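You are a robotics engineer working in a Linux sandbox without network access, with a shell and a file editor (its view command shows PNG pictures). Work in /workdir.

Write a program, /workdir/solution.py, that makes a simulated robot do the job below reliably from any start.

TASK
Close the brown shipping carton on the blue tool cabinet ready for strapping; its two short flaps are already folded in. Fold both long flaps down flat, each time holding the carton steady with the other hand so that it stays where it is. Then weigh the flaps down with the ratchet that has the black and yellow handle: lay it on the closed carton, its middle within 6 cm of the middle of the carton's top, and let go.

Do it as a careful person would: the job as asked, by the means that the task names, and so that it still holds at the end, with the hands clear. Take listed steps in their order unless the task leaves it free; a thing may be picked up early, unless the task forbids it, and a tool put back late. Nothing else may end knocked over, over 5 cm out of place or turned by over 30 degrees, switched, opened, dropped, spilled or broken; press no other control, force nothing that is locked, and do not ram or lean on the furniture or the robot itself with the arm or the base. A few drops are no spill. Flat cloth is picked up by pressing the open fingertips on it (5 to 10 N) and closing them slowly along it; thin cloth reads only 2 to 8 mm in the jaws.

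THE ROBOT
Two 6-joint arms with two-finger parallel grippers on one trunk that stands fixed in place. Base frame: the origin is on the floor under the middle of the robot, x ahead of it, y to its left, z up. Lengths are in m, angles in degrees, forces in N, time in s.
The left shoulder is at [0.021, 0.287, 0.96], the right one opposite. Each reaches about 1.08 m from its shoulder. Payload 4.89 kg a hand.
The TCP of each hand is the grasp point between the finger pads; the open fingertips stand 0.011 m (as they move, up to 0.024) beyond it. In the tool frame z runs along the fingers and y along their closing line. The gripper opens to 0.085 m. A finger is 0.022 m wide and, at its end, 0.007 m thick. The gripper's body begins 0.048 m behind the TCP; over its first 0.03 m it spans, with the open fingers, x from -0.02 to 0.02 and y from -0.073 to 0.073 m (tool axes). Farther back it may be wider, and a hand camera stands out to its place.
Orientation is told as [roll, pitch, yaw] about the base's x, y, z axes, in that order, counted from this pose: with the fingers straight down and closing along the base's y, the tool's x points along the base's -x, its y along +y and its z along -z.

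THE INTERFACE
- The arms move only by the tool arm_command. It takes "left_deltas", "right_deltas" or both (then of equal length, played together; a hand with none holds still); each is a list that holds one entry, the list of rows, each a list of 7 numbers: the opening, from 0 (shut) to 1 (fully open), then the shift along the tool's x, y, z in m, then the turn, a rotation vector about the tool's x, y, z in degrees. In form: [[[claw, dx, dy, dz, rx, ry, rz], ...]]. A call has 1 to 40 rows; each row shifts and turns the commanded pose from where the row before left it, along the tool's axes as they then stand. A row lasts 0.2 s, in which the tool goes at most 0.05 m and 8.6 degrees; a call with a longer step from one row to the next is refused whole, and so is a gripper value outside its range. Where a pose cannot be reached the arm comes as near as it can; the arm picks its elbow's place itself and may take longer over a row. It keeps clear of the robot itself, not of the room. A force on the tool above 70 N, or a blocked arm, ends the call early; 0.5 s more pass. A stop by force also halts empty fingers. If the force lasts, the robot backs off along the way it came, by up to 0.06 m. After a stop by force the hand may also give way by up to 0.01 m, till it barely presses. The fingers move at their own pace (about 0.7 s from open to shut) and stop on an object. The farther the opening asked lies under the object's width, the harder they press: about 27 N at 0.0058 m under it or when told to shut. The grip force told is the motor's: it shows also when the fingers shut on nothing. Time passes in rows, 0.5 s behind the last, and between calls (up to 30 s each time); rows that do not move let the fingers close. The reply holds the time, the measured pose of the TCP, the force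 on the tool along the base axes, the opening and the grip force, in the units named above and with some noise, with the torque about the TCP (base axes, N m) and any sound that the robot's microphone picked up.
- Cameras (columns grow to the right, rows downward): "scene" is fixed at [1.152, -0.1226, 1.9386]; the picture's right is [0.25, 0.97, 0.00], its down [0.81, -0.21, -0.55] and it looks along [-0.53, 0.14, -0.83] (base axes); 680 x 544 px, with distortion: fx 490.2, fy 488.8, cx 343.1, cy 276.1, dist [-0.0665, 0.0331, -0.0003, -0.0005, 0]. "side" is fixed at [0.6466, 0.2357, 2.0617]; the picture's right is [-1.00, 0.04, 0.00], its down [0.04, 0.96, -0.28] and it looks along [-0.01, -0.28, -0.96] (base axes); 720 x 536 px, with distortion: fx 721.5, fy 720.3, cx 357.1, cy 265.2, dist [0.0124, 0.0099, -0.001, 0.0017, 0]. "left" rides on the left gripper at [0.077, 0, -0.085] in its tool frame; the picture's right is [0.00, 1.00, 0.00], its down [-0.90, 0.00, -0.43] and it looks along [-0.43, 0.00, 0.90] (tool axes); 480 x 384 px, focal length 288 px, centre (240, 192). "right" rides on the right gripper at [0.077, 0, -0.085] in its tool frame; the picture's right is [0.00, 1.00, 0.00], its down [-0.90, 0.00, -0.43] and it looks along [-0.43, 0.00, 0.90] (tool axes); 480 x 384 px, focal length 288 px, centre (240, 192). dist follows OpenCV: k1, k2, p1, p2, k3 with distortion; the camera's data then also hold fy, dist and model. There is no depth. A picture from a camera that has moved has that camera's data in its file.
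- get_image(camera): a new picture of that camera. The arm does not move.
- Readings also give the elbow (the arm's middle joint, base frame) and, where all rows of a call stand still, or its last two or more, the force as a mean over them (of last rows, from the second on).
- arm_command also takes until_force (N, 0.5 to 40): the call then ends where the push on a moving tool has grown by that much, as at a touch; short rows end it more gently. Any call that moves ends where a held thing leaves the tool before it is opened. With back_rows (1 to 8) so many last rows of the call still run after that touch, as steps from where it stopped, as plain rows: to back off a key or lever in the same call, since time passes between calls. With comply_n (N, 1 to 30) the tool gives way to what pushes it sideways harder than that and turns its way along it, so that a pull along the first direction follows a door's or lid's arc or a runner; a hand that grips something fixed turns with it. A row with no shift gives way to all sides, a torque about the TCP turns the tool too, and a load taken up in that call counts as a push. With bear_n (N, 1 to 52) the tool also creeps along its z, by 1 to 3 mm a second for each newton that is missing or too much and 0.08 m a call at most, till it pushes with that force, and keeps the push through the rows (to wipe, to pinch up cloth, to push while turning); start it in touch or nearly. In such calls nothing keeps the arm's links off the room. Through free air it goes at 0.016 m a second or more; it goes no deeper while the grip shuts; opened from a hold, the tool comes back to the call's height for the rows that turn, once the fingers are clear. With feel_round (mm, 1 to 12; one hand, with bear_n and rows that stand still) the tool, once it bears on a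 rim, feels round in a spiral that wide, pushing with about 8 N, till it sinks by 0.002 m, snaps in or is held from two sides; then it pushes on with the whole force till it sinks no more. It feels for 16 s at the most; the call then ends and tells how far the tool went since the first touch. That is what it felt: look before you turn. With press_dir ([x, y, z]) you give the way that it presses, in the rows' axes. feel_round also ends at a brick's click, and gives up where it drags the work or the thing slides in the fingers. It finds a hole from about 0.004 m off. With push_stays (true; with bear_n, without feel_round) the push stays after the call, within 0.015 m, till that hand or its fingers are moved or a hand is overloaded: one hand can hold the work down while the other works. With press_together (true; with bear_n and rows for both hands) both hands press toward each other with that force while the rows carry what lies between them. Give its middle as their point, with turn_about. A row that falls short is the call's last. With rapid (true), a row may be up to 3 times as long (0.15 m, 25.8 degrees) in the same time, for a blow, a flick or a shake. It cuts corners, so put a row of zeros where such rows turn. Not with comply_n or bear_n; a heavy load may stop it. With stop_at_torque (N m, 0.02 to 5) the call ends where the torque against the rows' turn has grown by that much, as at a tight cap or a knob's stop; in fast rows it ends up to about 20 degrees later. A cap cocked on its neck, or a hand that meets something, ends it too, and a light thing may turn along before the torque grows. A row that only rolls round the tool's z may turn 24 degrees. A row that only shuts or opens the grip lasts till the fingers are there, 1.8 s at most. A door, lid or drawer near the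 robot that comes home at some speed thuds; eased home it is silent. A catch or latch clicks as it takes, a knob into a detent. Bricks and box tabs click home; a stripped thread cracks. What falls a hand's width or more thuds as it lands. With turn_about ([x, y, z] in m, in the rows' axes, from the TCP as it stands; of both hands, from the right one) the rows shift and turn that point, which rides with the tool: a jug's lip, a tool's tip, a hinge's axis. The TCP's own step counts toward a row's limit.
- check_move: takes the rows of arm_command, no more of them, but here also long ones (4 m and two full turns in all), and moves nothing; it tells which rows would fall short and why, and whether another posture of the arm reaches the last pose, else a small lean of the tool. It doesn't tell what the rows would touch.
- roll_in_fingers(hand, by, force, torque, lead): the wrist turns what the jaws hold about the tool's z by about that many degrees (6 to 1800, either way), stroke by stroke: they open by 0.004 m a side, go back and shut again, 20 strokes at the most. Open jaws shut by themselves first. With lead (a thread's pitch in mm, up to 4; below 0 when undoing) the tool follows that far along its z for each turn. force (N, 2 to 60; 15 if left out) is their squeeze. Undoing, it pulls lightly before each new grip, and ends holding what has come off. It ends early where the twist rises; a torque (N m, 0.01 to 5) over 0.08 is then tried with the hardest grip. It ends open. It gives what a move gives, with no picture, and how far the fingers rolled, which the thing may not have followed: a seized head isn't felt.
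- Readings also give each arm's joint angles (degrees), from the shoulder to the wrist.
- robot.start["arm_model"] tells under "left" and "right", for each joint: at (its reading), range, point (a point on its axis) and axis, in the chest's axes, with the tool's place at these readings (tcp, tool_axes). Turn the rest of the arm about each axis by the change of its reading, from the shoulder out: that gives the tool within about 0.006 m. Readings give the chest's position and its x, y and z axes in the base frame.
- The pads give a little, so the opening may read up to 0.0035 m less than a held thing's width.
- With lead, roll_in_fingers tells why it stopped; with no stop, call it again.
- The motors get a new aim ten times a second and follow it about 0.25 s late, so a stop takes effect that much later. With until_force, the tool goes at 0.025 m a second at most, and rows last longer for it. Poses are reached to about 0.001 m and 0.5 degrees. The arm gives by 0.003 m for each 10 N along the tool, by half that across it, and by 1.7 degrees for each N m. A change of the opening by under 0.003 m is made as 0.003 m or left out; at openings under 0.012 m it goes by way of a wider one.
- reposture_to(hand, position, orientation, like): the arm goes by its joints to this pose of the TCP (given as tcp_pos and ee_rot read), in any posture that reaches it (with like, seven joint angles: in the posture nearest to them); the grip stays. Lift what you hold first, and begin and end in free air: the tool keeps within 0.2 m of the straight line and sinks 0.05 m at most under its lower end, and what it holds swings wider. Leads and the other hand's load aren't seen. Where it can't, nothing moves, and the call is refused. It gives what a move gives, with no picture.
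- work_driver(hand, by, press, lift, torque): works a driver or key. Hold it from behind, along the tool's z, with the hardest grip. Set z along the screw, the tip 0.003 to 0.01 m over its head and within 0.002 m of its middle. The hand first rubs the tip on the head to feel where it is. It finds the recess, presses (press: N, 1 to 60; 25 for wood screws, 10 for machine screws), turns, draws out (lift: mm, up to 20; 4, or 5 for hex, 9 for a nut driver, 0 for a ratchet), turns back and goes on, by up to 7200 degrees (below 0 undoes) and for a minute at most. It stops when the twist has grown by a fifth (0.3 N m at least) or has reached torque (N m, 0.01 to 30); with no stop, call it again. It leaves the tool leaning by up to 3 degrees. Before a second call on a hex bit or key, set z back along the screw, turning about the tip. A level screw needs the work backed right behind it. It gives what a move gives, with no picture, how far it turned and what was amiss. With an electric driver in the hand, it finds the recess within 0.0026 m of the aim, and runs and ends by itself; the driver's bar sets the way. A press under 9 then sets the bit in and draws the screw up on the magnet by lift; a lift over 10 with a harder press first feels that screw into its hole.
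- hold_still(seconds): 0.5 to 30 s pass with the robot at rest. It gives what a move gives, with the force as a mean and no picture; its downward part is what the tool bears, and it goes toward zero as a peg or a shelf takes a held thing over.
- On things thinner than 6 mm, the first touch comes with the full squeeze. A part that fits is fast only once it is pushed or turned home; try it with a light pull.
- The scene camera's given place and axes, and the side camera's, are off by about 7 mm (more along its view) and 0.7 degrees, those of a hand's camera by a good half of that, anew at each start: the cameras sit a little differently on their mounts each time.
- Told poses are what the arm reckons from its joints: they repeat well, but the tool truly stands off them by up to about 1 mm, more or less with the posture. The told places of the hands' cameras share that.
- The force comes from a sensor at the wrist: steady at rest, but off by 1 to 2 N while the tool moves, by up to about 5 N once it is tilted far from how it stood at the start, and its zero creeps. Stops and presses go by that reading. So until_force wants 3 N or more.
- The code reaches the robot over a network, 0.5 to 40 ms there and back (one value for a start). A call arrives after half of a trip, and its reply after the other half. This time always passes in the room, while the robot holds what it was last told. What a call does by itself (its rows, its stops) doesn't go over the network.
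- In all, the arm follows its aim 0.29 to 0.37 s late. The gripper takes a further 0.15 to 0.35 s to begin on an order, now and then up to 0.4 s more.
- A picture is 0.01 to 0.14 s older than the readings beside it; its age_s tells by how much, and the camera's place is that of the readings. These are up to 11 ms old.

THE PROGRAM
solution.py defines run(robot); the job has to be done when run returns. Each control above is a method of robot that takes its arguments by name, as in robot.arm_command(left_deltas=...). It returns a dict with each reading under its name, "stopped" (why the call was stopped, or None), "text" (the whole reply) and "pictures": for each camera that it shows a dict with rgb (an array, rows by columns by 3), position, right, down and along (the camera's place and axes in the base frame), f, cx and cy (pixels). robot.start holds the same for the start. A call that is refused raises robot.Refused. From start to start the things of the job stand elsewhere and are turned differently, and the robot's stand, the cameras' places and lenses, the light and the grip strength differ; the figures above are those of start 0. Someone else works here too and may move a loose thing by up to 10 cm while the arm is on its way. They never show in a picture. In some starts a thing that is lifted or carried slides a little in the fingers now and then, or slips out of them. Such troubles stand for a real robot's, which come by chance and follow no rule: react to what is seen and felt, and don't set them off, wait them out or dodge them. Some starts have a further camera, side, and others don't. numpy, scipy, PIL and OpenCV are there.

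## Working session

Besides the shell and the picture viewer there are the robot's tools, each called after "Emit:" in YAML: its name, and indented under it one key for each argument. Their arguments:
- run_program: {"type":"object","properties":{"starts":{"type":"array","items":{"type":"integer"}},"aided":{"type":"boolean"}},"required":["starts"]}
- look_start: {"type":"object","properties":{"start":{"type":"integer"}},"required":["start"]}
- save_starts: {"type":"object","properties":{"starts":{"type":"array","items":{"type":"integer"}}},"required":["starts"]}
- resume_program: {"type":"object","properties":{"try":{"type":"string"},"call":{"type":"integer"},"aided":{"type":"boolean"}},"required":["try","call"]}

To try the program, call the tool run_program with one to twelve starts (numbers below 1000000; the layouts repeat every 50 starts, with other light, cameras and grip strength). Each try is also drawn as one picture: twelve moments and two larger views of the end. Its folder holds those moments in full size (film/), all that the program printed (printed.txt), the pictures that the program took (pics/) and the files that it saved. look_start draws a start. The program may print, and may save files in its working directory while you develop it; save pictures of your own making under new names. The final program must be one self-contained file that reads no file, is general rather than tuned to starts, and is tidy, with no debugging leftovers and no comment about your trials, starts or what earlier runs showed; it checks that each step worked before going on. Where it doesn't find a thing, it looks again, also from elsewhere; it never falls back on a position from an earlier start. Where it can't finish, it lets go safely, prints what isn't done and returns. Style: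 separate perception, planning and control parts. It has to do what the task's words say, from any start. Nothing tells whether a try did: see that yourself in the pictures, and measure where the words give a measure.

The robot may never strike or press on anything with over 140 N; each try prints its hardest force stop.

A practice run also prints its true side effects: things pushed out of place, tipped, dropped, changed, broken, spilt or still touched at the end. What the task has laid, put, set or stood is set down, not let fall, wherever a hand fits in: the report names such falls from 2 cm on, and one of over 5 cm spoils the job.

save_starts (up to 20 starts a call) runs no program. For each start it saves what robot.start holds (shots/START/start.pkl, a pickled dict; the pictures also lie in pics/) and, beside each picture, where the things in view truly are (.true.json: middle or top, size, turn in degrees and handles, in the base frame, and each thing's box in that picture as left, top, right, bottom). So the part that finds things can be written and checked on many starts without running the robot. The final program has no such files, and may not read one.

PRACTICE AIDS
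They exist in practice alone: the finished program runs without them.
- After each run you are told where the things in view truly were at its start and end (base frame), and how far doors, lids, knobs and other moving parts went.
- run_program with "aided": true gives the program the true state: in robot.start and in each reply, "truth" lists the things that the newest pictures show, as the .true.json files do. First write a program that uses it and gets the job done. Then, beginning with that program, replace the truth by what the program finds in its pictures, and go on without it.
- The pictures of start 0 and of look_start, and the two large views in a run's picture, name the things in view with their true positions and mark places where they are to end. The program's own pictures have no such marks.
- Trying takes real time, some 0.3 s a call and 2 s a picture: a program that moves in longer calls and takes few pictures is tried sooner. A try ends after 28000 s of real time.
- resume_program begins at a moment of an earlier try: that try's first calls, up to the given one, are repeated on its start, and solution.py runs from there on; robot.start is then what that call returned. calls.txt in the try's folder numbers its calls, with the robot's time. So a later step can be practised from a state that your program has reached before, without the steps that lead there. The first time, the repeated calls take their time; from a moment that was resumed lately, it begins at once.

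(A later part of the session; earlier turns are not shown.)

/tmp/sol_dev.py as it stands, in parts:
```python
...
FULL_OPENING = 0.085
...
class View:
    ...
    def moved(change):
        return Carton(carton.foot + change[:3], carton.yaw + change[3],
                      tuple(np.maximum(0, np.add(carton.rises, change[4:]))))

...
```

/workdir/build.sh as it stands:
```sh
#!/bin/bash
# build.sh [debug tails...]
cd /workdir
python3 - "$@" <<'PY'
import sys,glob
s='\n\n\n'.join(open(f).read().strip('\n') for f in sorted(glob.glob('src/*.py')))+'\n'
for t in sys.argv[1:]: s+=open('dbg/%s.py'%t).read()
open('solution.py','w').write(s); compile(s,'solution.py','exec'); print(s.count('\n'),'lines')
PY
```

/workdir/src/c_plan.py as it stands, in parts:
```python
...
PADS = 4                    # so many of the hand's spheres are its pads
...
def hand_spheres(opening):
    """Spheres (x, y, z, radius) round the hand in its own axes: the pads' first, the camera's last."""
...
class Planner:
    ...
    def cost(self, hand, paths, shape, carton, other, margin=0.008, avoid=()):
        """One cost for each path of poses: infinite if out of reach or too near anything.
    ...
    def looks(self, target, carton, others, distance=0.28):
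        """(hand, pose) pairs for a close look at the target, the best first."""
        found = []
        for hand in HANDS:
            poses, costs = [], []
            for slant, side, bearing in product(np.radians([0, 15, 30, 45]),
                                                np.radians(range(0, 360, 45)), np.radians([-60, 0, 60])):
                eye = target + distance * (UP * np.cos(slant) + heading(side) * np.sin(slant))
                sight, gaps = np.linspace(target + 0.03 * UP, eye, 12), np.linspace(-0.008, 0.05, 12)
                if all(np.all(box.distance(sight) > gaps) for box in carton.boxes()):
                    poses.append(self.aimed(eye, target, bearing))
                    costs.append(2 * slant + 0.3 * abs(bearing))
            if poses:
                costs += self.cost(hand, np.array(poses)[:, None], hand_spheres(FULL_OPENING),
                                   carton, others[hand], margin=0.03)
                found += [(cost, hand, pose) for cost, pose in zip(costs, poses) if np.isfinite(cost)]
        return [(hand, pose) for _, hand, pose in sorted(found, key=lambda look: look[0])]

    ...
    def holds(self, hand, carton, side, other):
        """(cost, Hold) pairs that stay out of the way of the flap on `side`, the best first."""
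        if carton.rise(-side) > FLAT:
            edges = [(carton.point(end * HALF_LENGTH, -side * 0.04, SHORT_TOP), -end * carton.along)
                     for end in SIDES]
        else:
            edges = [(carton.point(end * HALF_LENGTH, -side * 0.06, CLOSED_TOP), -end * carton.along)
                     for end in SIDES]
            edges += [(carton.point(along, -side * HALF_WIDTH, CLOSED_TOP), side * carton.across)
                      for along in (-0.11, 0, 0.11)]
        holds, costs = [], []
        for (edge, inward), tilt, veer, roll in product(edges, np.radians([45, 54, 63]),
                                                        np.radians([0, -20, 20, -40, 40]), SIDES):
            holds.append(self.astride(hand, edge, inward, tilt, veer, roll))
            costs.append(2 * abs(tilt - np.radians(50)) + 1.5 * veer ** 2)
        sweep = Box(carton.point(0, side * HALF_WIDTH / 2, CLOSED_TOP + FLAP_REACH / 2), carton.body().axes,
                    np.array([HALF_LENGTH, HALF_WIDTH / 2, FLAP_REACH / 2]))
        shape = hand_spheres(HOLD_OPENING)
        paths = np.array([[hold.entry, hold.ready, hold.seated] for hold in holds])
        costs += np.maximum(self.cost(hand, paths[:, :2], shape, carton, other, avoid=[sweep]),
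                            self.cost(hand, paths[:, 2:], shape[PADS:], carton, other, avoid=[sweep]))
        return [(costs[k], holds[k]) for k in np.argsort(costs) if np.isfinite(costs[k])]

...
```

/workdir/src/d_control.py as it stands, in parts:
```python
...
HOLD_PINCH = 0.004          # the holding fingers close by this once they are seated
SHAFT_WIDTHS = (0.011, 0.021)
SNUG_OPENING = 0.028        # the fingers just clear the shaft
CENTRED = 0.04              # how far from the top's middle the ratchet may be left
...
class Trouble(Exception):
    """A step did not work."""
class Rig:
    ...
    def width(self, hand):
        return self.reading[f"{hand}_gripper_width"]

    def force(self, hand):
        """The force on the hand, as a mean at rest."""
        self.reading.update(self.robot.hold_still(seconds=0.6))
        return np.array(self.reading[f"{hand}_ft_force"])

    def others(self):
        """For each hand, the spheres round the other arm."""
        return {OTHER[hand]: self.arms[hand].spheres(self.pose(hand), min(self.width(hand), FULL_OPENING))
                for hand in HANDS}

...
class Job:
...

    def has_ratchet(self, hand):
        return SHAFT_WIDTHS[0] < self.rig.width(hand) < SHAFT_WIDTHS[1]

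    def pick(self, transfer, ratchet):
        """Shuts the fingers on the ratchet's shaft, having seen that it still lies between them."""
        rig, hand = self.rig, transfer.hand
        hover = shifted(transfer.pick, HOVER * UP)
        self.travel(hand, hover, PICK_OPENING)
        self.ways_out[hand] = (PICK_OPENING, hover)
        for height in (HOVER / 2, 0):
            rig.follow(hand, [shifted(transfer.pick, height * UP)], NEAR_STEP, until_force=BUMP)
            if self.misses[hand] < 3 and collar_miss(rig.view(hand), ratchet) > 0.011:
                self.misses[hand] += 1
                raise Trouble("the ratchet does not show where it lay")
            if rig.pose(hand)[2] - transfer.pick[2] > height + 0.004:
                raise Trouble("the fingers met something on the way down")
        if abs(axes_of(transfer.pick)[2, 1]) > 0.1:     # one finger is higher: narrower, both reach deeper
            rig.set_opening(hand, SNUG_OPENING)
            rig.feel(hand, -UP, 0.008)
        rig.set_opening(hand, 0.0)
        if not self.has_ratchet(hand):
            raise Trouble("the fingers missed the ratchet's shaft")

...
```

Emit:
run_program:
  starts: [1017,2027,3030,4039,5028,6022,7004,8008,9018,10036,11024,12035]

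```text
start 1017: the program ran to its end; ended at 193 s after 104 calls; force stops 0; side effects: none; picture: runs/029_start1017/film.png
truly, at the start (base frame, m): empty shipping carton middle [0.8, 0.117, 1.051], turned 0.0 degrees; empty shipping carton front flap middle [0.8, 0.037, 1.192], turned to -35.3 degrees (shut -90.0, open 60.0); empty shipping carton back flap middle [0.8, 0.197, 1.192], turned to -35.5 degrees (shut -90.0, open 60.0); ratchet middle [0.777, -0.229, 0.976], turned 69.0 degrees; empty shipping carton left flap middle [0.694, 0.117, 1.142], turned to -90.0 degrees (shut -90.0, open 60.0)
truly, at the end (base frame, m): empty shipping carton middle [0.802, 0.116, 1.051], turned 0.0 degrees; empty shipping carton front flap middle [0.802, 0.06, 1.147], turned to -90.0 degrees (shut -90.0, open 60.0); empty shipping carton back flap middle [0.802, 0.173, 1.147], turned to -90.0 degrees (shut -90.0, open 60.0); ratchet middle [0.802, 0.115, 1.165], turned 71.0 degrees
truly, parts that move: empty shipping carton front flap turns from -90 (shut) to 60 (open) degrees: -35.3 at the start, -90 to -35.3 on the way, -90 at the end; empty shipping carton back flap turns from -90 (shut) to 60 (open) degrees: -35.5 at the start, -90 to -35.5 on the way, -90 at the end; empty shipping carton left flap turns from -90 (shut) to 60 (open) degrees: -90 at the start, -90 to -90 on the way, -90 at the end; empty shipping carton right flap turns from -90 (shut) to 60 (open) degrees: -90 at the start, -90 to -90 on the way, -90 at the end; top tool cabinet drawer slides from 0 (shut) to 375 (open) mm: 0 at the start, 0 to 0 on the way, 0 at the end; second tool cabinet drawer slides from 0 (shut) to 375 (open) mm: 0 at the start, 0 to 0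 on the way, 0 at the end; third tool cabinet drawer slides from 0 (shut) to 375 (open) mm: 0 at the start, 0 to 0 on the way, 0 at the end; fourth tool cabinet drawer slides from 0 (shut) to 375 (open) mm: 0 at the start, 0 to 0 on the way, 0 at the end
Done: the carton is closed and the ratchet lies on it.

start 2027: the program ran to its end; ended at 210 s after 115 calls; force stops 0; side effects: none; picture: runs/029_start2027/film.png
truly, at the start (base frame, m): empty shipping carton middle [0.848, 0.058, 1.051], turned -166.0 degrees; empty shipping carton front flap middle [0.828, 0.136, 1.192], turned to -35.2 degrees (shut -90.0, open 60.0); empty shipping carton back flap middle [0.868, -0.02, 1.192], turned to -35.2 degrees (shut -90.0, open 60.0); ratchet middle [0.884, -0.152, 0.976], turned 176.0 degrees
truly, at the end (base frame, m): empty shipping carton middle [0.85, 0.057, 1.051], turned -166.0 degrees; empty shipping carton front flap middle [0.836, 0.112, 1.147], turned to -90.0 degrees (shut -90.0, open 60.0); empty shipping carton back flap middle [0.864, 0.003, 1.147], turned to -90.0 degrees (shut -90.0, open 60.0); ratchet middle [0.852, 0.052, 1.165], turned -115.0 degrees
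truly, parts that move: empty shipping carton front flap turns from -90 (shut) to 60 (open) degrees: -35.2 at the start, -90 to -35.2 on the way, -90 at the end; empty shipping carton back flap turns from -90 (shut) to 60 (open) degrees: -35.2 at the start, -90 to -35.2 on the way, -90 at the end; empty shipping carton right flap turns from -90 (shut) to 60 (open) degrees: -90 at the start, -90 to -90 on the way, -90 at the end; top tool cabinet drawer slides from 0 (shut) to 375 (open) mm: 0 at the start, 0 to 0 on the way, 0 at the end; empty shipping carton left flap turns from -90 (shut) to 60 (open) degrees: -90 at the start, -90 to -90 on the way, -90 at the end; second tool cabinet drawer slides from 0 (shut) to 375 (open) mm: 0 at the start, 0 to 0 on the way, 0 at the end; third tool cabinet drawer slides from 0 (shut) to 375 (open) mm: 0 at the start, 0 to 0 on the way, 0 at the end
Setback: the ratchet does not show where it lay.
Done: the carton is closed and the ratchet lies on it.

start 3030: the program ran to its end; ended at 184 s after 102 calls; force stops 0; side effects: none; picture: runs/029_start3030/film.png
truly, at the start (base frame, m): empty shipping carton middle [0.85, 0.088, 1.051], turned 0.0 degrees; empty shipping carton front flap middle [0.85, 0.008, 1.192], turned to -35.2 degrees (shut -90.0, open 60.0); empty shipping carton back flap middle [0.85, 0.168, 1.192], turned to -35.2 degrees (shut -90.0, open 60.0); ratchet middle [0.889, -0.172, 0.976], turned 76.0 degrees
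truly, at the end (base frame, m): empty shipping carton middle [0.853, 0.088, 1.051], turned 0.0 degrees; empty shipping carton front flap middle [0.853, 0.031, 1.147], turned to -90.0 degrees (shut -90.0, open 60.0); empty shipping carton back flap middle [0.853, 0.144, 1.147], turned to -90.0 degrees (shut -90.0, open 60.0); ratchet middle [0.853, 0.082, 1.165], turned 50.0 degrees
truly, parts that move: empty shipping carton front flap turns from -90 (shut) to 60 (open) degrees: -35.2 at the start, -90 to -35.2 on the way, -90 at the end; empty shipping carton back flap turns from -90 (shut) to 60 (open) degrees: -35.2 at the start, -90 to -35.2 on the way, -90 at the end; empty shipping carton left flap turns from -90 (shut) to 60 (open) degrees: -90 at the start, -90 to -90 on the way, -90 at the end; empty shipping carton right flap turns from -90 (shut) to 60 (open) degrees: -90 at the start, -90 to -90 on the way, -90 at the end; top tool cabinet drawer slides from 0 (shut) to 375 (open) mm: 0 at the start, 0 to 0 on the way, 0 at the end; second tool cabinet drawer slides from 0 (shut) to 375 (open) mm: 0 at the start, 0 to 0 on the way, 0 at the end; third tool cabinet drawer slides from 0 (shut) to 375 (open) mm: 0 at the start, 0 to 0 on the way, 0 at the end
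Done: the carton is closed and the ratchet lies on it.

start 4039: the program ran to its end; ended at 222 s after 117 calls; force stops 0; side effects: none; picture: runs/029_start4039/film.png
truly, at the start (base frame, m): empty shipping carton middle [0.612, -0.041, 1.051], turned -93.0 degrees; empty shipping carton front flap middle [0.532, -0.038, 1.192], turned to -35.2 degrees (shut -90.0, open 60.0); empty shipping carton back flap middle [0.692, -0.044, 1.192], turned to -35.2 degrees (shut -90.0, open 60.0); ratchet middle [0.63, 0.19, 0.976], turned -172.0 degrees; empty shipping carton right flap middle [0.607, -0.147, 1.142], turned to -90.0 degrees (shut -90.0, open 60.0); empty shipping carton left flap middle [0.617, 0.065, 1.142], turned to -90.0 degrees (shut -90.0, open 60.0); aluminium block middle [0.609, -0.101, 1.016], turned 178.0 degrees; aluminium block middle [0.615, 0.019, 1.016], turned 178.0 degrees
truly, at the end (base frame, m): empty shipping carton middle [0.614, -0.043, 1.051], turned -93.0 degrees; empty shipping carton front flap middle [0.558, -0.04, 1.147], turned to -90.0 degrees (shut -90.0, open 60.0); empty shipping carton back flap middle [0.67, -0.045, 1.147], turned to -90.0 degrees (shut -90.0, open 60.0); ratchet middle [0.616, -0.039, 1.165], turned -163.0 degrees; empty shipping carton right flap middle [0.609, -0.148, 1.142], turned to -90.0 degrees (shut -90.0, open 60.0); spray bottle trigger middle [0.476, 0.564, 1.105], turned to -0.0 degrees (shut 0.0, open 20.0)
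truly, parts that move: empty shipping carton front flap turns from -90 (shut) to 60 (open) degrees: -35.2 at the start, -90 to -35.2 on the way, -90 at the end; empty shipping carton back flap turns from -90 (shut) to 60 (open) degrees: -35.2 at the start, -90 to -35.2 on the way, -90 at the end; empty shipping carton right flap turns from -90 (shut) to 60 (open) degrees: -90 at the start, -90 to -90 on the way, -90 at the end; empty shipping carton left flap turns from -90 (shut) to 60 (open) degrees: -90 at the start, -90 to -90 on the way, -90 at the end; spray bottle trigger turns from 0 (shut) to 20 (open) degrees: -0 at the start, -0 to -0 on the way, -0 at the end; top tool cabinet drawer slides from 0 (shut) to 375 (open) mm: 0 at the start, 0 to 0 on the way, 0 at the end
Setback: the ratchet does not show where it lay.
Done: the carton is closed and the ratchet lies on it.

start 5028: the program ran to its end; ended at 186 s after 102 calls; force stops 0; side effects: none; picture: runs/029_start5028/film.png
truly, at the start (base frame, m): empty shipping carton middle [0.6, 0.109, 1.051], turned 0.0 degrees; empty shipping carton front flap middle [0.6, 0.029, 1.192], turned to -35.2 degrees (shut -90.0, open 60.0); empty shipping carton back flap middle [0.6, 0.189, 1.192], turned to -35.2 degrees (shut -90.0, open 60.0); ratchet middle [0.682, -0.122, 0.976], turned -84.0 degrees; empty shipping carton left flap middle [0.494, 0.109, 1.142], turned to -90.0 degrees (shut -90.0, open 60.0); aluminium block middle [0.54, 0.109, 1.016], turned -90.0 degrees; spanner middle [0.45, -0.141, 0.964], turned -90.0 degrees; empty shipping carton right flap middle [0.706, 0.109, 1.142], turned to -90.0 degrees (shut -90.0, open 60.0)
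truly, at the end (base frame, m): empty shipping carton middle [0.602, 0.109, 1.051], turned 0.0 degrees; empty shipping carton front flap middle [0.602, 0.053, 1.147], turned to -90.0 degrees (shut -90.0, open 60.0); empty shipping carton back flap middle [0.602, 0.166, 1.147], turned to -90.0 degrees (shut -90.0, open 60.0); ratchet middle [0.602, 0.111, 1.165], turned -90.0 degrees; empty shipping carton left flap middle [0.496, 0.109, 1.142], turned to -90.0 degrees (shut -90.0, open 60.0)
truly, parts that move: empty shipping carton front flap turns from -90 (shut) to 60 (open) degrees: -35.2 at the start, -90 to -35.2 on the way, -90 at the end; empty shipping carton back flap turns from -90 (shut) to 60 (open) degrees: -35.2 at the start, -90 to -35.2 on the way, -90 at the end; empty shipping carton left flap turns from -90 (shut) to 60 (open) degrees: -90 at the start, -90 to -90 on the way, -90 at the end; empty shipping carton right flap turns from -90 (shut) to 60 (open) degrees: -90 at the start, -90 to -90 on the way, -90 at the end; top tool cabinet drawer slides from 0 (shut) to 375 (open) mm: 0 at the start, 0 to 0 on the way, 0 at the end; second tool cabinet drawer slides from 0 (shut) to 375 (open) mm: 0 at the start, 0 to 0 on the way, 0 at the end; third tool cabinet drawer slides from 0 (shut) to 375 (open) mm: 0 at the start, 0 to 0 on the way, 0 at the end; fourth tool cabinet drawer slides from 0 (shut) to 375 (open) mm: 0 at the start, 0 to 0 on the way, 0 at the end
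Done: the carton is closed and the ratchet lies on it.

start 6022: the program ran to its end; ended at 197 s after 102 calls; force stops 0; side effects: none; picture: runs/029_start6022/film.png
truly, at the start (base frame, m): empty shipping carton middle [0.598, -0.272, 1.051], turned 17.0 degrees; empty shipping carton front flap middle [0.621, -0.348, 1.192], turned to -35.2 degrees (shut -90.0, open 60.0); empty shipping carton back flap middle [0.575, -0.195, 1.192], turned to -35.3 degrees (shut -90.0, open 60.0); ratchet middle [0.587, -0.003, 0.976], turned -63.0 degrees; empty shipping carton left flap middle [0.496, -0.302, 1.142], turned to -90.0 degrees (shut -90.0, open 60.0); aluminium block middle [0.54, -0.289, 1.016], turned -73.0 degrees; empty shipping carton right flap middle [0.699, -0.241, 1.142], turned to -90.0 degrees (shut -90.0, open 60.0)
truly, at the end (base frame, m): empty shipping carton middle [0.599, -0.272, 1.051], turned 17.0 degrees; empty shipping carton front flap middle [0.616, -0.326, 1.147], turned to -90.0 degrees (shut -90.0, open 60.0); empty shipping carton back flap middle [0.583, -0.218, 1.147], turned to -90.0 degrees (shut -90.0, open 60.0); ratchet middle [0.601, -0.27, 1.165], turned -73.0 degrees; empty shipping carton left flap middle [0.498, -0.303, 1.142], turned to -90.0 degrees (shut -90.0, open 60.0); empty shipping carton right flap middle [0.7, -0.242, 1.142], turned to -90.0 degrees (shut -90.0, open 60.0); aluminium block middle [0.541, -0.29, 1.016], turned -73.0 degrees
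truly, parts that move: empty shipping carton front flap turns from -90 (shut) to 60 (open) degrees: -35.2 at the start, -90 to -35.2 on the way, -90 at the end; empty shipping carton back flap turns from -90 (shut) to 60 (open) degrees: -35.3 at the start, -90 to -35.3 on the way, -90 at the end; empty shipping carton left flap turns from -90 (shut) to 60 (open) degrees: -90 at the start, -90 to -90 on the way, -90 at the end; empty shipping carton right flap turns from -90 (shut) to 60 (open) degrees: -90 at the start, -90 to -90 on the way, -90 at the end; top tool cabinet drawer slides from 0 (shut) to 375 (open) mm: 0 at the start, 0 to 0 on the way, 0 at the end
Done: the carton is closed and the ratchet lies on it.

start 7004: the program ran to its end; ended at 228 s after 116 calls; force stops 0; side effects: none; picture: runs/029_start7004/film.png
truly, at the start (base frame, m): empty shipping carton middle [0.573, -0.196, 1.051], turned 99.0 degrees; empty shipping carton front flap middle [0.652, -0.184, 1.192], turned to -35.2 degrees (shut -90.0, open 60.0); empty shipping carton back flap middle [0.494, -0.208, 1.192], turned to -35.2 degrees (shut -90.0, open 60.0); ratchet middle [0.647, 0.119, 0.976], turned 50.0 degrees; empty shipping carton left flap middle [0.589, -0.301, 1.142], turned to -90.0 degrees (shut -90.0, open 60.0); empty shipping carton right flap middle [0.557, -0.091, 1.142], turned to -90.0 degrees (shut -90.0, open 60.0); aluminium block middle [0.582, -0.255, 1.016], turned 9.0 degrees; aluminium block middle [0.564, -0.137, 1.016], turned 9.0 degrees
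truly, at the end (base frame, m): empty shipping carton middle [0.574, -0.199, 1.051], turned 99.0 degrees; empty shipping carton front flap middle [0.63, -0.19, 1.147], turned to -90.0 degrees (shut -90.0, open 60.0); empty shipping carton back flap middle [0.518, -0.207, 1.147], turned to -90.0 degrees (shut -90.0, open 60.0); ratchet middle [0.571, -0.199, 1.165], turned 169.0 degrees; empty shipping carton left flap middle [0.59, -0.304, 1.142], turned to -90.0 degrees (shut -90.0, open 60.0); empty shipping carton right flap middle [0.558, -0.094, 1.142], turned to -90.0 degrees (shut -90.0, open 60.0)
truly, parts that move: empty shipping carton front flap turns from -90 (shut) to 60 (open) degrees: -35.2 at the start, -90 to -35.2 on the way, -90 at the end; empty shipping carton back flap turns from -90 (shut) to 60 (open) degrees: -35.2 at the start, -90 to -35.2 on the way, -90 at the end; empty shipping carton left flap turns from -90 (shut) to 60 (open) degrees: -90 at the start, -90 to -90 on the way, -90 at the end; empty shipping carton right flap turns from -90 (shut) to 60 (open) degrees: -90 at the start, -90 to -90 on the way, -90 at the end; top tool cabinet drawer slides from 0 (shut) to 375 (open) mm: 0 at the start, 0 to 0 on the way, 0 at the end; second tool cabinet drawer slides from 0 (shut) to 375 (open) mm: 0 at the start, 0 to 0 on the way, 0 at the end
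Setback: the ratchet does not show where it lay.
Done: the carton is closed and the ratchet lies on it.

start 8008: the program ran to its end; ended at 193 s after 102 calls; force stops 0; side effects: none; picture: runs/029_start8008/film.png
truly, at the start (base frame, m): empty shipping carton middle [0.591, -0.244, 1.051], turned 179.0 degrees; empty shipping carton front flap middle [0.592, -0.164, 1.192], turned to -35.2 degrees (shut -90.0, open 60.0); empty shipping carton back flap middle [0.59, -0.324, 1.192], turned to -35.2 degrees (shut -90.0, open 60.0); ratchet middle [0.499, -0.01, 0.976], turned 85.0 degrees; empty shipping carton right flap middle [0.485, -0.243, 1.142], turned to -90.0 degrees (shut -90.0, open 60.0); aluminium block middle [0.531, -0.243, 1.016], turned 89.0 degrees; empty shipping carton left flap middle [0.697, -0.245, 1.142], turned to -90.0 degrees (shut -90.0, open 60.0)
truly, at the end (base frame, m): empty shipping carton middle [0.593, -0.246, 1.051], turned 179.0 degrees; empty shipping carton front flap middle [0.593, -0.189, 1.147], turned to -90.0 degrees (shut -90.0, open 60.0); empty shipping carton back flap middle [0.592, -0.302, 1.147], turned to -90.0 degrees (shut -90.0, open 60.0); ratchet middle [0.588, -0.242, 1.165], turned 89.0 degrees; empty shipping carton right flap middle [0.487, -0.245, 1.142], turned to -90.0 degrees (shut -90.0, open 60.0); empty shipping carton left flap middle [0.699, -0.247, 1.142], turned to -90.0 degrees (shut -90.0, open 60.0); aluminium block middle [0.533, -0.245, 1.016], turned 89.0 degrees
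truly, parts that move: empty shipping carton front flap turns from -90 (shut) to 60 (open) degrees: -35.2 at the start, -90 to -35.2 on the way, -90 at the end; empty shipping carton back flap turns from -90 (shut) to 60 (open) degrees: -35.2 at the start, -90 to -35.2 on the way, -90 at the end; empty shipping carton right flap turns from -90 (shut) to 60 (open) degrees: -90 at the start, -90 to -90 on the way, -90 at the end; empty shipping carton left flap turns from -90 (shut) to 60 (open) degrees: -90 at the start, -90 to -90 on the way, -90 at the end; top tool cabinet drawer slides from 0 (shut) to 375 (open) mm: 0 at the start, 0 to 0 on the way, 0 at the end; second tool cabinet drawer slides from 0 (shut) to 375 (open) mm: 0 at the start, 0 to 0 on the way, 0 at the end; third tool cabinet drawer slides from 0 (shut) to 375 (open) mm: 0 at the start, 0 to 0 on the way, 0 at the end
Done: the carton is closed and the ratchet lies on it.

start 9018: the program ran to its end; ended at 229 s after 116 calls; force stops 0; side effects: none; picture: runs/029_start9018/film.png
truly, at the start (base frame, m): empty shipping carton middle [0.665, -0.251, 1.051], turned -81.0 degrees; empty shipping carton front flap middle [0.587, -0.264, 1.192], turned to -35.3 degrees (shut -90.0, open 60.0); empty shipping carton back flap middle [0.745, -0.238, 1.193], turned to -35.1 degrees (shut -90.0, open 60.0); ratchet middle [0.542, 0.033, 0.976], turned -137.0 degrees; empty shipping carton left flap middle [0.648, -0.147, 1.142], turned to -90.0 degrees (shut -90.0, open 60.0); empty shipping carton right flap middle [0.683, -0.356, 1.142], turned to -90.0 degrees (shut -90.0, open 60.0)
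truly, at the end (base frame, m): empty shipping carton middle [0.666, -0.252, 1.051], turned -81.0 degrees; empty shipping carton front flap middle [0.61, -0.261, 1.147], turned to -90.0 degrees (shut -90.0, open 60.0); empty shipping carton back flap middle [0.722, -0.243, 1.147], turned to -90.0 degrees (shut -90.0, open 60.0); ratchet middle [0.666, -0.251, 1.165], turned -171.0 degrees; empty shipping carton right flap middle [0.683, -0.357, 1.142], turned to -90.0 degrees (shut -90.0, open 60.0); empty shipping carton left flap middle [0.649, -0.147, 1.142], turned to -90.0 degrees (shut -90.0, open 60.0)
truly, parts that move: empty shipping carton front flap turns from -90 (shut) to 60 (open) degrees: -35.3 at the start, -90 to -35.3 on the way, -90 at the end; empty shipping carton back flap turns from -90 (shut) to 60 (open) degrees: -35.1 at the start, -90 to -35.1 on the way, -90 at the end; empty shipping carton left flap turns from -90 (shut) to 60 (open) degrees: -90 at the start, -90 to -90 on the way, -90 at the end; empty shipping carton right flap turns from -90 (shut) to 60 (open) degrees: -90 at the start, -90 to -90 on the way, -90 at the end; top tool cabinet drawer slides from 0 (shut) to 375 (open) mm: 0 at the start, 0 to 0 on the way, 0 at the end
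Setback: the ratchet does not show where it lay.
Done: the carton is closed and the ratchet lies on it.

start 10036: the program ran to its end; ended at 196 s after 102 calls; force stops 0; side effects: none; picture: runs/029_start10036/film.png
truly, at the start (base frame, m): empty shipping carton middle [0.67, -0.27, 1.051], turned -2.0 degrees; empty shipping carton front flap middle [0.667, -0.35, 1.192], turned to -35.2 degrees (shut -90.0, open 60.0); empty shipping carton back flap middle [0.673, -0.19, 1.192], turned to -35.2 degrees (shut -90.0, open 60.0); ratchet middle [0.597, 0.089, 0.976], turned 125.0 degrees; empty shipping carton left flap middle [0.564, -0.267, 1.142], turned to -90.0 degrees (shut -90.0, open 60.0); aluminium block middle [0.61, -0.268, 1.016], turned -92.0 degrees
truly, at the end (base frame, m): empty shipping carton middle [0.672, -0.269, 1.051], turned -2.0 degrees; empty shipping carton front flap middle [0.67, -0.326, 1.147], turned to -90.0 degrees (shut -90.0, open 60.0); empty shipping carton back flap middle [0.674, -0.213, 1.147], turned to -90.0 degrees (shut -90.0, open 60.0); ratchet middle [0.677, -0.267, 1.165], turned 88.0 degrees; empty shipping carton left flap middle [0.566, -0.266, 1.142], turned to -90.0 degrees (shut -90.0, open 60.0); spray bottle trigger middle [0.476, 0.564, 1.105], turned to -0.0 degrees (shut 0.0, open 20.0)
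truly, parts that move: empty shipping carton front flap turns from -90 (shut) to 60 (open) degrees: -35.2 at the start, -90 to -35.2 on the way, -90 at the end; empty shipping carton back flap turns from -90 (shut) to 60 (open) degrees: -35.2 at the start, -90 to -35.2 on the way, -90 at the end; empty shipping carton left flap turns from -90 (shut) to 60 (open) degrees: -90 at the start, -90 to -90 on the way, -90 at the end; spray bottle trigger turns from 0 (shut) to 20 (open) degrees: -0 at the start, -0 to -0 on the way, -0 at the end; empty shipping carton right flap turns from -90 (shut) to 60 (open) degrees: -90 at the start, -90 to -90 on the way, -90 at the end; top tool cabinet drawer slides from 0 (shut) to 375 (open) mm: 0 at the start, 0 to 0 on the way, 0 at the end; second tool cabinet drawer slides from 0 (shut) to 375 (open) mm: 0 at the start, 0 to 0 on the way, 0 at the end; third tool cabinet drawer slides from 0 (shut) to 375 (open) mm: 0 at the start, 0 to 0 on the way, 0 at the end
Done: the carton is closed and the ratchet lies on it.

start 11024: the program ran to its end; ended at 222 s after 117 calls; force stops 0; side effects: none; picture: runs/029_start11024/film.png
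truly, at the start (base frame, m): empty shipping carton middle [0.752, -0.156, 1.051], turned -88.0 degrees; empty shipping carton front flap middle [0.672, -0.158, 1.192], turned to -35.2 degrees (shut -90.0, open 60.0); empty shipping carton back flap middle [0.832, -0.154, 1.192], turned to -35.2 degrees (shut -90.0, open 60.0); ratchet middle [0.65, 0.222, 0.976], turned 12.0 degrees
truly, at the end (base frame, m): empty shipping carton middle [0.753, -0.157, 1.051], turned -89.0 degrees; empty shipping carton front flap middle [0.697, -0.159, 1.147], turned to -90.0 degrees (shut -90.0, open 60.0); empty shipping carton back flap middle [0.81, -0.156, 1.147], turned to -90.0 degrees (shut -90.0, open 60.0); ratchet middle [0.749, -0.161, 1.165], turned -19.0 degrees
truly, parts that move: empty shipping carton front flap turns from -90 (shut) to 60 (open) degrees: -35.2 at the start, -90 to -35.2 on the way, -90 at the end; empty shipping carton back flap turns from -90 (shut) to 60 (open) degrees: -35.2 at the start, -90 to -35.2 on the way, -90 at the end; empty shipping carton left flap turns from -90 (shut) to 60 (open) degrees: -90 at the start, -90 to -90 on the way, -90 at the end; top tool cabinet drawer slides from 0 (shut) to 375 (open) mm: 0 at the start, 0 to 0 on the way, 0 at the end; empty shipping carton right flap turns from -90 (shut) to 60 (open) degrees: -90 at the start, -90 to -90 on the way, -90 at the end; second tool cabinet drawer slides from 0 (shut) to 375 (open) mm: 0 at the start, 0 to 0 on the way, 0 at the end; third tool cabinet drawer slides from 0 (shut) to 375 (open) mm: 0 at the start, 0 to 0 on the way, 0 at the end; spray bottle trigger turns from 0 (shut) to 20 (open) degrees: -0 at the start, -0 to -0 on the way, -0 at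 the end
Setback: the ratchet does not show where it lay.
Done: the carton is closed and the ratchet lies on it.

start 12035: the program ran to its end; ended at 216 s after 115 calls; force stops 0; side effects: none; picture: runs/029_start12035/film.png
truly, at the start (base frame, m): empty shipping carton middle [0.693, 0.131, 1.051], turned -166.0 degrees; empty shipping carton front flap middle [0.674, 0.209, 1.192], turned to -35.2 degrees (shut -90.0, open 60.0); empty shipping carton back flap middle [0.712, 0.053, 1.192], turned to -35.2 degrees (shut -90.0, open 60.0); ratchet middle [0.745, -0.198, 0.976], turned 108.0 degrees; empty shipping carton right flap middle [0.59, 0.106, 1.142], turned to -90.0 degrees (shut -90.0, open 60.0); spanner middle [0.5, -0.151, 0.964], turned -90.0 degrees; aluminium block middle [0.635, 0.117, 1.016], turned 104.0 degrees
truly, at the end (base frame, m): empty shipping carton middle [0.696, 0.132, 1.051], turned -166.0 degrees; empty shipping carton front flap middle [0.683, 0.187, 1.147], turned to -90.0 degrees (shut -90.0, open 60.0); empty shipping carton back flap middle [0.709, 0.077, 1.147], turned to -90.0 degrees (shut -90.0, open 60.0); ratchet middle [0.695, 0.131, 1.165], turned 103.0 degrees; empty shipping carton right flap middle [0.593, 0.107, 1.142], turned to -90.0 degrees (shut -90.0, open 60.0)
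truly, parts that move: empty shipping carton front flap turns from -90 (shut) to 60 (open) degrees: -35.2 at the start, -90 to -35.2 on the way, -90 at the end; empty shipping carton back flap turns from -90 (shut) to 60 (open) degrees: -35.2 at the start, -90 to -35.2 on the way, -90 at the end; empty shipping carton right flap turns from -90 (shut) to 60 (open) degrees: -90 at the start, -90 to -90 on the way, -90 at the end; top tool cabinet drawer slides from 0 (shut) to 375 (open) mm: 0 at the start, 0 to 0 on the way, 0 at the end; empty shipping carton left flap turns from -90 (shut) to 60 (open) degrees: -90 at the start, -90 to -90 on the way, -90 at the end; second tool cabinet drawer slides from 0 (shut) to 375 (open) mm: 0 at the start, 0 to 0 on the way, 0 at the end; spray bottle trigger turns from 0 (shut) to 20 (open) degrees: -0 at the start, -0 to -0 on the way, -0 at the end; third tool cabinet drawer slides from 0 (shut) to 375 (open) mm: 0 at the start, 0 to 0 on the way, 0 at the end
Setback: the ratchet does not show where it lay.
Done: the carton is closed and the ratchet lies on it.
```

```bash
cd /workdir; python3 - <<'E'
import glob,cv2,numpy as np
rows=[]
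for r in ['028_start57','029_start2027','029_start4039','029_start7004','029_start9018','029_start11024','029_start12035']:
    f=sorted(glob.glob(f'runs/{r}/pics/*_side.png'))
    a,b=cv2.imread(f[-4]),cv2.imread(f[-3])
    rows.append(cv2.putText(cv2.resize(cv2.addWeighted(a,.5,b,.5,20),(420,313)),r[9:],(5,20),0,.7,(0,255,0),2))
rows.append(np.zeros_like(rows[0])); rows.append(rows[-1])
cv2.imwrite('v/moved.png',np.vstack([np.hstack(rows[k:k+3]) for k in (0,3,6)]))
E
```

```text
(no output)
```

View /workdir/v/moved.png

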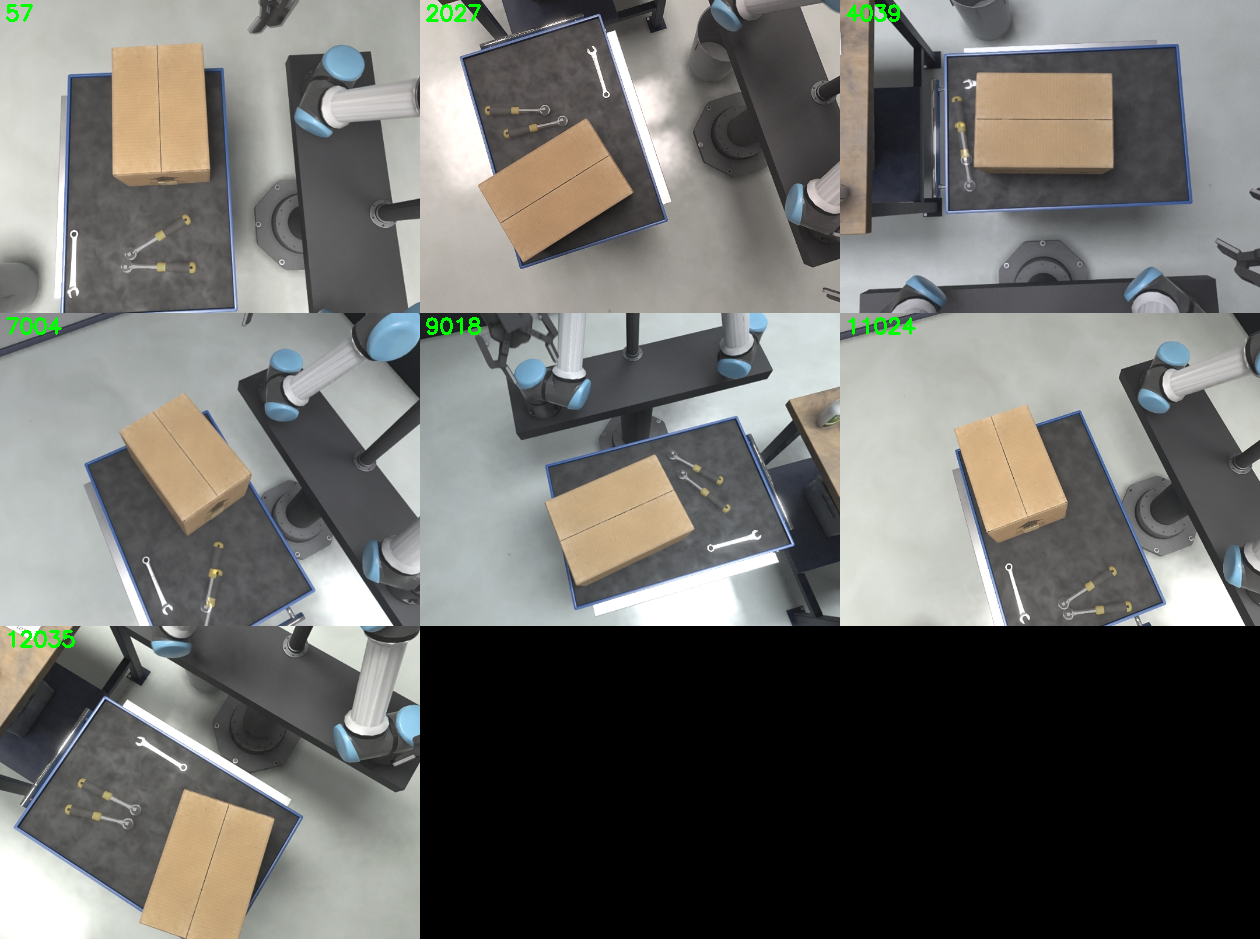

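```bash
cd /workdir; cp -r src /tmp/src_v4; python3 - <<'E'
def sub(p,*pairs):
    s=open(p).read()
    for a,b in pairs:
        assert s.count(a)==1,(p,a,s.count(a))
        s=s.replace(a,b)
    open(p,'w').write(s)
sub('src/c_plan.py',
("""                costs += self.cost(hand, np.array(poses)[:, None], hand_spheres(FULL_OPENING),
                                   carton, others[hand], margin=0.03)
""","""                costs = np.array(costs) + self.cost(hand, np.array(poses)[:, None], hand_spheres(FULL_OPENING),
                                                    carton, others[hand], margin=0.03)
""".replace("np.array(costs) + self.cost(hand, np.array(poses)[:, None], hand_spheres(FULL_OPENING),\n                                                    carton,","np.array(costs) + self.cost(\n                    hand, np.array(poses)[:, None], hand_spheres(FULL_OPENING), carton,")),
("""        costs += np.maximum(self.cost(hand, paths[:, :2], shape, carton, other, avoid=[sweep]),
                            self.cost(hand, paths[:, 2:], shape[PADS:], carton, other, avoid=[sweep]))
""","""        costs = np.array(costs) + np.maximum(
            self.cost(hand, paths[:, :2], shape, carton, other, avoid=[sweep]),
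            self.cost(hand, paths[:, 2:], shape[PADS:], carton, other, avoid=[sweep]))
"""),
("""        costs += np.maximum(
            self.cost(hand, np.concatenate([overhead""","""        costs = np.array(costs) + np.maximum(
            self.cost(hand, np.concatenate([overhead"""),
)
sub('src/d_control.py',
("""    def has_ratchet(self, hand):
        return SHAFT_WIDTHS[0] < self.rig.width(hand) < SHAFT_WIDTHS[1]

""",""),
("""    def force(self, hand):
""","""    def holds(self, hand):
        \"\"\"Whether the fingers, told to shut, have something between them.\"\"\"
        return self.width(hand) > EMPTY_WIDTH

    def force(self, hand):
"""),
("""SHAFT_WIDTHS = (0.011, 0.021)
""","""EMPTY_WIDTH = 0.004         # shut fingers that read less hold nothing
SHAFT_WIDTHS = (0.011, 0.021)
"""),
("""        if not self.has_ratchet(hand):
            raise Trouble("the fingers missed""","""        if not SHAFT_WIDTHS[0] < rig.width(hand) < SHAFT_WIDTHS[1]:
            raise Trouble("the fingers missed"""),
)
s=open('src/d_control.py').read().replace('self.has_ratchet(hand)','rig.holds(hand)'); open('src/d_control.py','w').write(s)
E
./build.sh; awk 'length>110{print FILENAME":"FNR": "length}' src/*.py; grep -n -A1 "np.array(costs)" src/c_plan.py; sed -n '/    def pick/,/^def run/p' src/d_control.py; grep -l "slipped" runs/*/log.txt | head -5; grep -h -B2 "PRINT Setback: the ratchet slipped" runs/010*/log.txt runs/015*/log.txt runs/024*/log.txt 2>/dev/null | cut -c1-230 | head -12
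```

```text
1358 lines
src/c_plan.py:220: 114
219:                costs = np.array(costs) + self.cost(
220-                    hand, np.array(poses)[:, None], hand_spheres(FULL_OPENING), carton, others[hand], margin=0.03)
--
256:        costs = np.array(costs) + np.maximum(
257-            self.cost(hand, paths[:, :2], shape, carton, other, avoid=[sweep]),
--
289:        costs = np.array(costs) + np.maximum(
290-            self.cost(hand, np.concatenate([overhead, sweeps[:, :1]], axis=1), shape,
    def pick(self, transfer, ratchet):
        """Shuts the fingers on the ratchet's shaft, having seen that it still lies between them."""
        rig, hand = self.rig, transfer.hand
        hover = shifted(transfer.pick, HOVER * UP)
        self.travel(hand, hover, PICK_OPENING)
        self.ways_out[hand] = (PICK_OPENING, hover)
        for height in (HOVER / 2, 0):
            rig.follow(hand, [shifted(transfer.pick, height * UP)], NEAR_STEP, until_force=BUMP)
            if self.misses[hand] < 3 and collar_miss(rig.view(hand), ratchet) > 0.011:
                self.misses[hand] += 1
                raise Trouble("the ratchet does not show where it lay")
            if rig.pose(hand)[2] - transfer.pick[2] > height + 0.004:
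                raise Trouble("the fingers met something on the way down")
        if abs(axes_of(transfer.pick)[2, 1]) > 0.1:     # one finger is higher: narrower, both reach deeper
            rig.set_opening(hand, SNUG_OPENING)
            rig.feel(hand, -UP, 0.008)
        rig.set_opening(hand, 0.0)
        if not SHAFT_WIDTHS[0] < rig.width(hand) < SHAFT_WIDTHS[1]:
            raise Trouble("the fingers missed the ratchet's shaft")

    def lay(self, transfer):
        """Carries the ratchet over the carton and sets it down; puts it back if the way is blocked."""
        rig, hand = self.rig, transfer.hand
        stopped = rig.follow(hand, transfer.way, CARRY_STEP)
        reached = 1 + int(np.argmin([pose_gap(pose, rig.pose(hand)) for pose in transfer.way[1:]]))
        self.ways_out[hand] = (0.0, transfer.way[reached])
        if not rig.holds(hand):
            raise Trouble("the ratchet slipped out of the fingers")
        if stopped:
            rig.follow(hand, transfer.way[reached - 1::-1], CARRY_STEP)
            self.set_down(hand, transfer.pick)
            raise Trouble("the way to the carton was blocked")
        place, before = transfer.place, self.carton
        if self.carton_shift() > 0.02:
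            place = shifted(place, self.carton.top - before.top)
            rig.follow(hand, [shifted(place, CARRY_HEIGHT * UP)], CARRY_STEP)
        self.set_down(hand, place)

    def set_down(self, hand, place):
        """Lowers the ratchet till it is borne, and lets go."""
        rig = self.rig
        self.ways_out[hand] = (PICK_OPENING, shifted(place, HOVER * UP))
        rig.follow(hand, [shifted(place, 0.012 * UP)], NEAR_STEP, until_force=BUMP)
        if rig.holds(hand):
            rig.feel(hand, -UP, rig.pose(hand)[2] - place[2] + 0.012)
        if not rig.holds(hand):
            self.ways_out[hand] = (0.0, shifted(place, HOVER * UP))
            raise Trouble("the ratchet slipped out of the fingers")
        rig.set_opening(hand, PICK_OPENING)


def run(robot):
runs/010_start2/log.txt
runs/011_start8/log.txt
runs/012_start11/log.txt
runs/015_start39/log.txt
runs/020_start23/log.txt
    [195] play right 4  [632.  161.5 987.5] [ 9.1 -7.6 52. ] w 15.6 F [0.3, -0.7, 0.5] o [0.2, -1.7, 2.2] 0.0 
    [200] play right 39  [ 663.3   39.7 1220.3] [11.3 -4.8 65.5] w 0.0 F [0.4, 0.6, -0.4] o [0.4, -1.7, 2.0] 0.0 stopped in row 23 (right hand): the held thing left the tool; the comm
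PRINT Setback: the ratchet slipped out of the fingers stopped in row 23 (right hand): the held thing left the tool; the commanded pose is now the measured one.
--
    [223] play right 4  [655.1  58.7 984.5] [-0.4 -0.1 65.6] w 15.6 F [0.2, -0.3, 0.1] o [0.3, -2.0, 1.5] 0.0 
    [225] play right 27  [ 649.5   53.4 1068.2] [ 0.2 -0.2 65.6] w 0.0 F [0.0, -0.5, -0.4] o [0.2, -2.0, 2.0] 0.1 stopped in row 6 (right hand): the held thing left the tool; the comma
PRINT Setback: the ratchet slipped out of the fingers stopped in row 6 (right hand): the held thing left the tool; the commanded pose is now the measured one.
--
    [173] play left 4  [595.4 190.  992.4] [-15.7  -2.2   8. ] w 14.8 F [-0.4, 0.4, 4.2] o [2.5, -1.9, -1.6] 0.1 
    [174] play left 27  [ 595.2  189.4 1019.6] [-15.7  -2.1   7.9] w 0.0 F [0.6, -1.0, -0.1] o [2.7, -1.7, -1.3] 0.0 stopped in row 3 (left hand): the held thing left the tool; the comman
PRINT Setback: the ratchet slipped out of the fingers.
--
```

```bash
cd /workdir; grep -h "held thing left" runs/*/log.txt | grep " play " | grep -o " w [0-9.-]*" | sort | uniq -c; python3 - <<'E'
p='src/c_plan.py'; s=open(p).read()
a="""                costs = np.array(costs) + self.cost(
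                    hand, np.array(poses)[:, None], hand_spheres(FULL_OPENING), carton, others[hand], margin=0.03)
"""
b="""                paths, shape = np.array(poses)[:, None], hand_spheres(FULL_OPENING)
                costs = np.array(costs) + self.cost(hand, paths, shape, carton, others[hand], margin=0.03)
"""
assert a in s; open(p,'w').write(s.replace(a,b))
E
./build.sh; awk 'length>110{print FILENAME":"FNR": "length}' solution.py; grep -n "#" solution.py | grep -v "# ===" | sed 's/.*# /# /' | tr '\n' '|'; grep -nE "open\(|truth|print\(|import " solution.py; python3 t_plan.py 10 22 30| sed 's/([^)]*)//g'; md5sum solution.py
```

```text
     21  w 0.0
      1  w 47.6
      1  w 49.5
      1  w 50.0
      1  w 50.5
      1  w 50.8
      2  w 51.1
      2  w 51.2
      2  w 51.7
      1  w 51.9
      2  w 52.0
      1  w 52.1
      2  w 52.4
      1  w 52.8
      1  w 54.1
      1  w 54.8
      1  w 56.3
      1  w 56.4
      1  w 60.8
      1  w 61.1
1358 lines
# Shapes and geometry|# first guess only: refined by sight, then by touch|# of the carton|# thickness of the board|# top of the short flaps, over the carton's foot|# top of the flat long flaps|# from a flap's crease to its free edge|# a flap that rises less than this is down|# places along the ratchet count from its middle|# of the handle's axis, over what it lies on|# the middle of its bottom|# of its long axis|# of the long flaps over the level, in the order of SIDES|# under its middle, on the surface that bears it|# from its handle to its head|# Perception|# log(R/G) and log(G/B), against the picture's grey|# brighter colours are washed out|# shift and turn of the camera, in its own axes|# --- the carton|# --- the ratchet|# Planning|# from the wall and over the top, before feeling for them|# from the crease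 to where the fingertips push a flap|# of the shut fingertips, over what the ratchet lies on|# over the ratchet, before going down to it|# over the closed carton|# beyond this x, all stays over the cabinet's top|# beyond this y and under this height, other things may stand|# so many of the hand's spheres are its pads|# places at which to shove the ratchet, and the slant to its axis|# short of the stretched wrist|# square to the wall that is clamped|# pose clear of the carton|# pose at HOLD_GAP from the wall and the top|# pose with one finger on the wall and one on the top|# poses from over the flap to the flap nearly flat|# pose with the fingertips on the flat flap|# poses from just over `pick` to CARRY_HEIGHT over `place`|# pose with the shut fingertips down behind a part of the ratchet|# pose with them at that part|# the level direction in which they meet it|# the shift that then takes the ratchet along|# --- looking|# --- closing the flaps|# --- moving the ratchet|# Control|# lengths of a row|# forces that end a move: at a contact that is sought, and at one that is not|# on the carton's wall and on its top|# the holding fingers close by this once they are seated|# shut fingers that read less hold nothing|# the fingers just clear the shaft|# how far from the top's middle the ratchet may be left|# the height of the cabinet's top, once it has been felt|# of the last survey|# of the last close look|# how often each hand's camera has failed to show the ratchet|# for each hand close to something: an opening and a pose to back off to|# poses of steps that did not work|# --- trying something else after a failure|# --- moving through free air|# --- looking|# --- closing a flap|# --- moving the ratchet|# one finger is higher: narrower, both reach deeper|13:from contextlib import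 contextmanager, suppress
14:from dataclasses import dataclass, replace
15:from itertools import islice, permutations, product
17:import cv2
18:import numpy as np
19:from scipy.spatial.distance import cdist
20:from scipy.spatial.transform import Rotation
1347:            print("Done: the carton is closed and the ratchet lies on it.")
1350:            print(f"Setback: {trouble}.")
1356:        print("Not done: the long flaps are not both down, and the ratchet is not on the carton.")
1358:        print("Not done: the flaps are down, but the ratchet has not been laid in the middle of the top.")
10 4 1  5r 14l Tr 
22 4 1  6r 14l Tr 
30 6 0  24r 22l Tr 
09d1f9ab079740b672da1cee9980f981  solution.py
```

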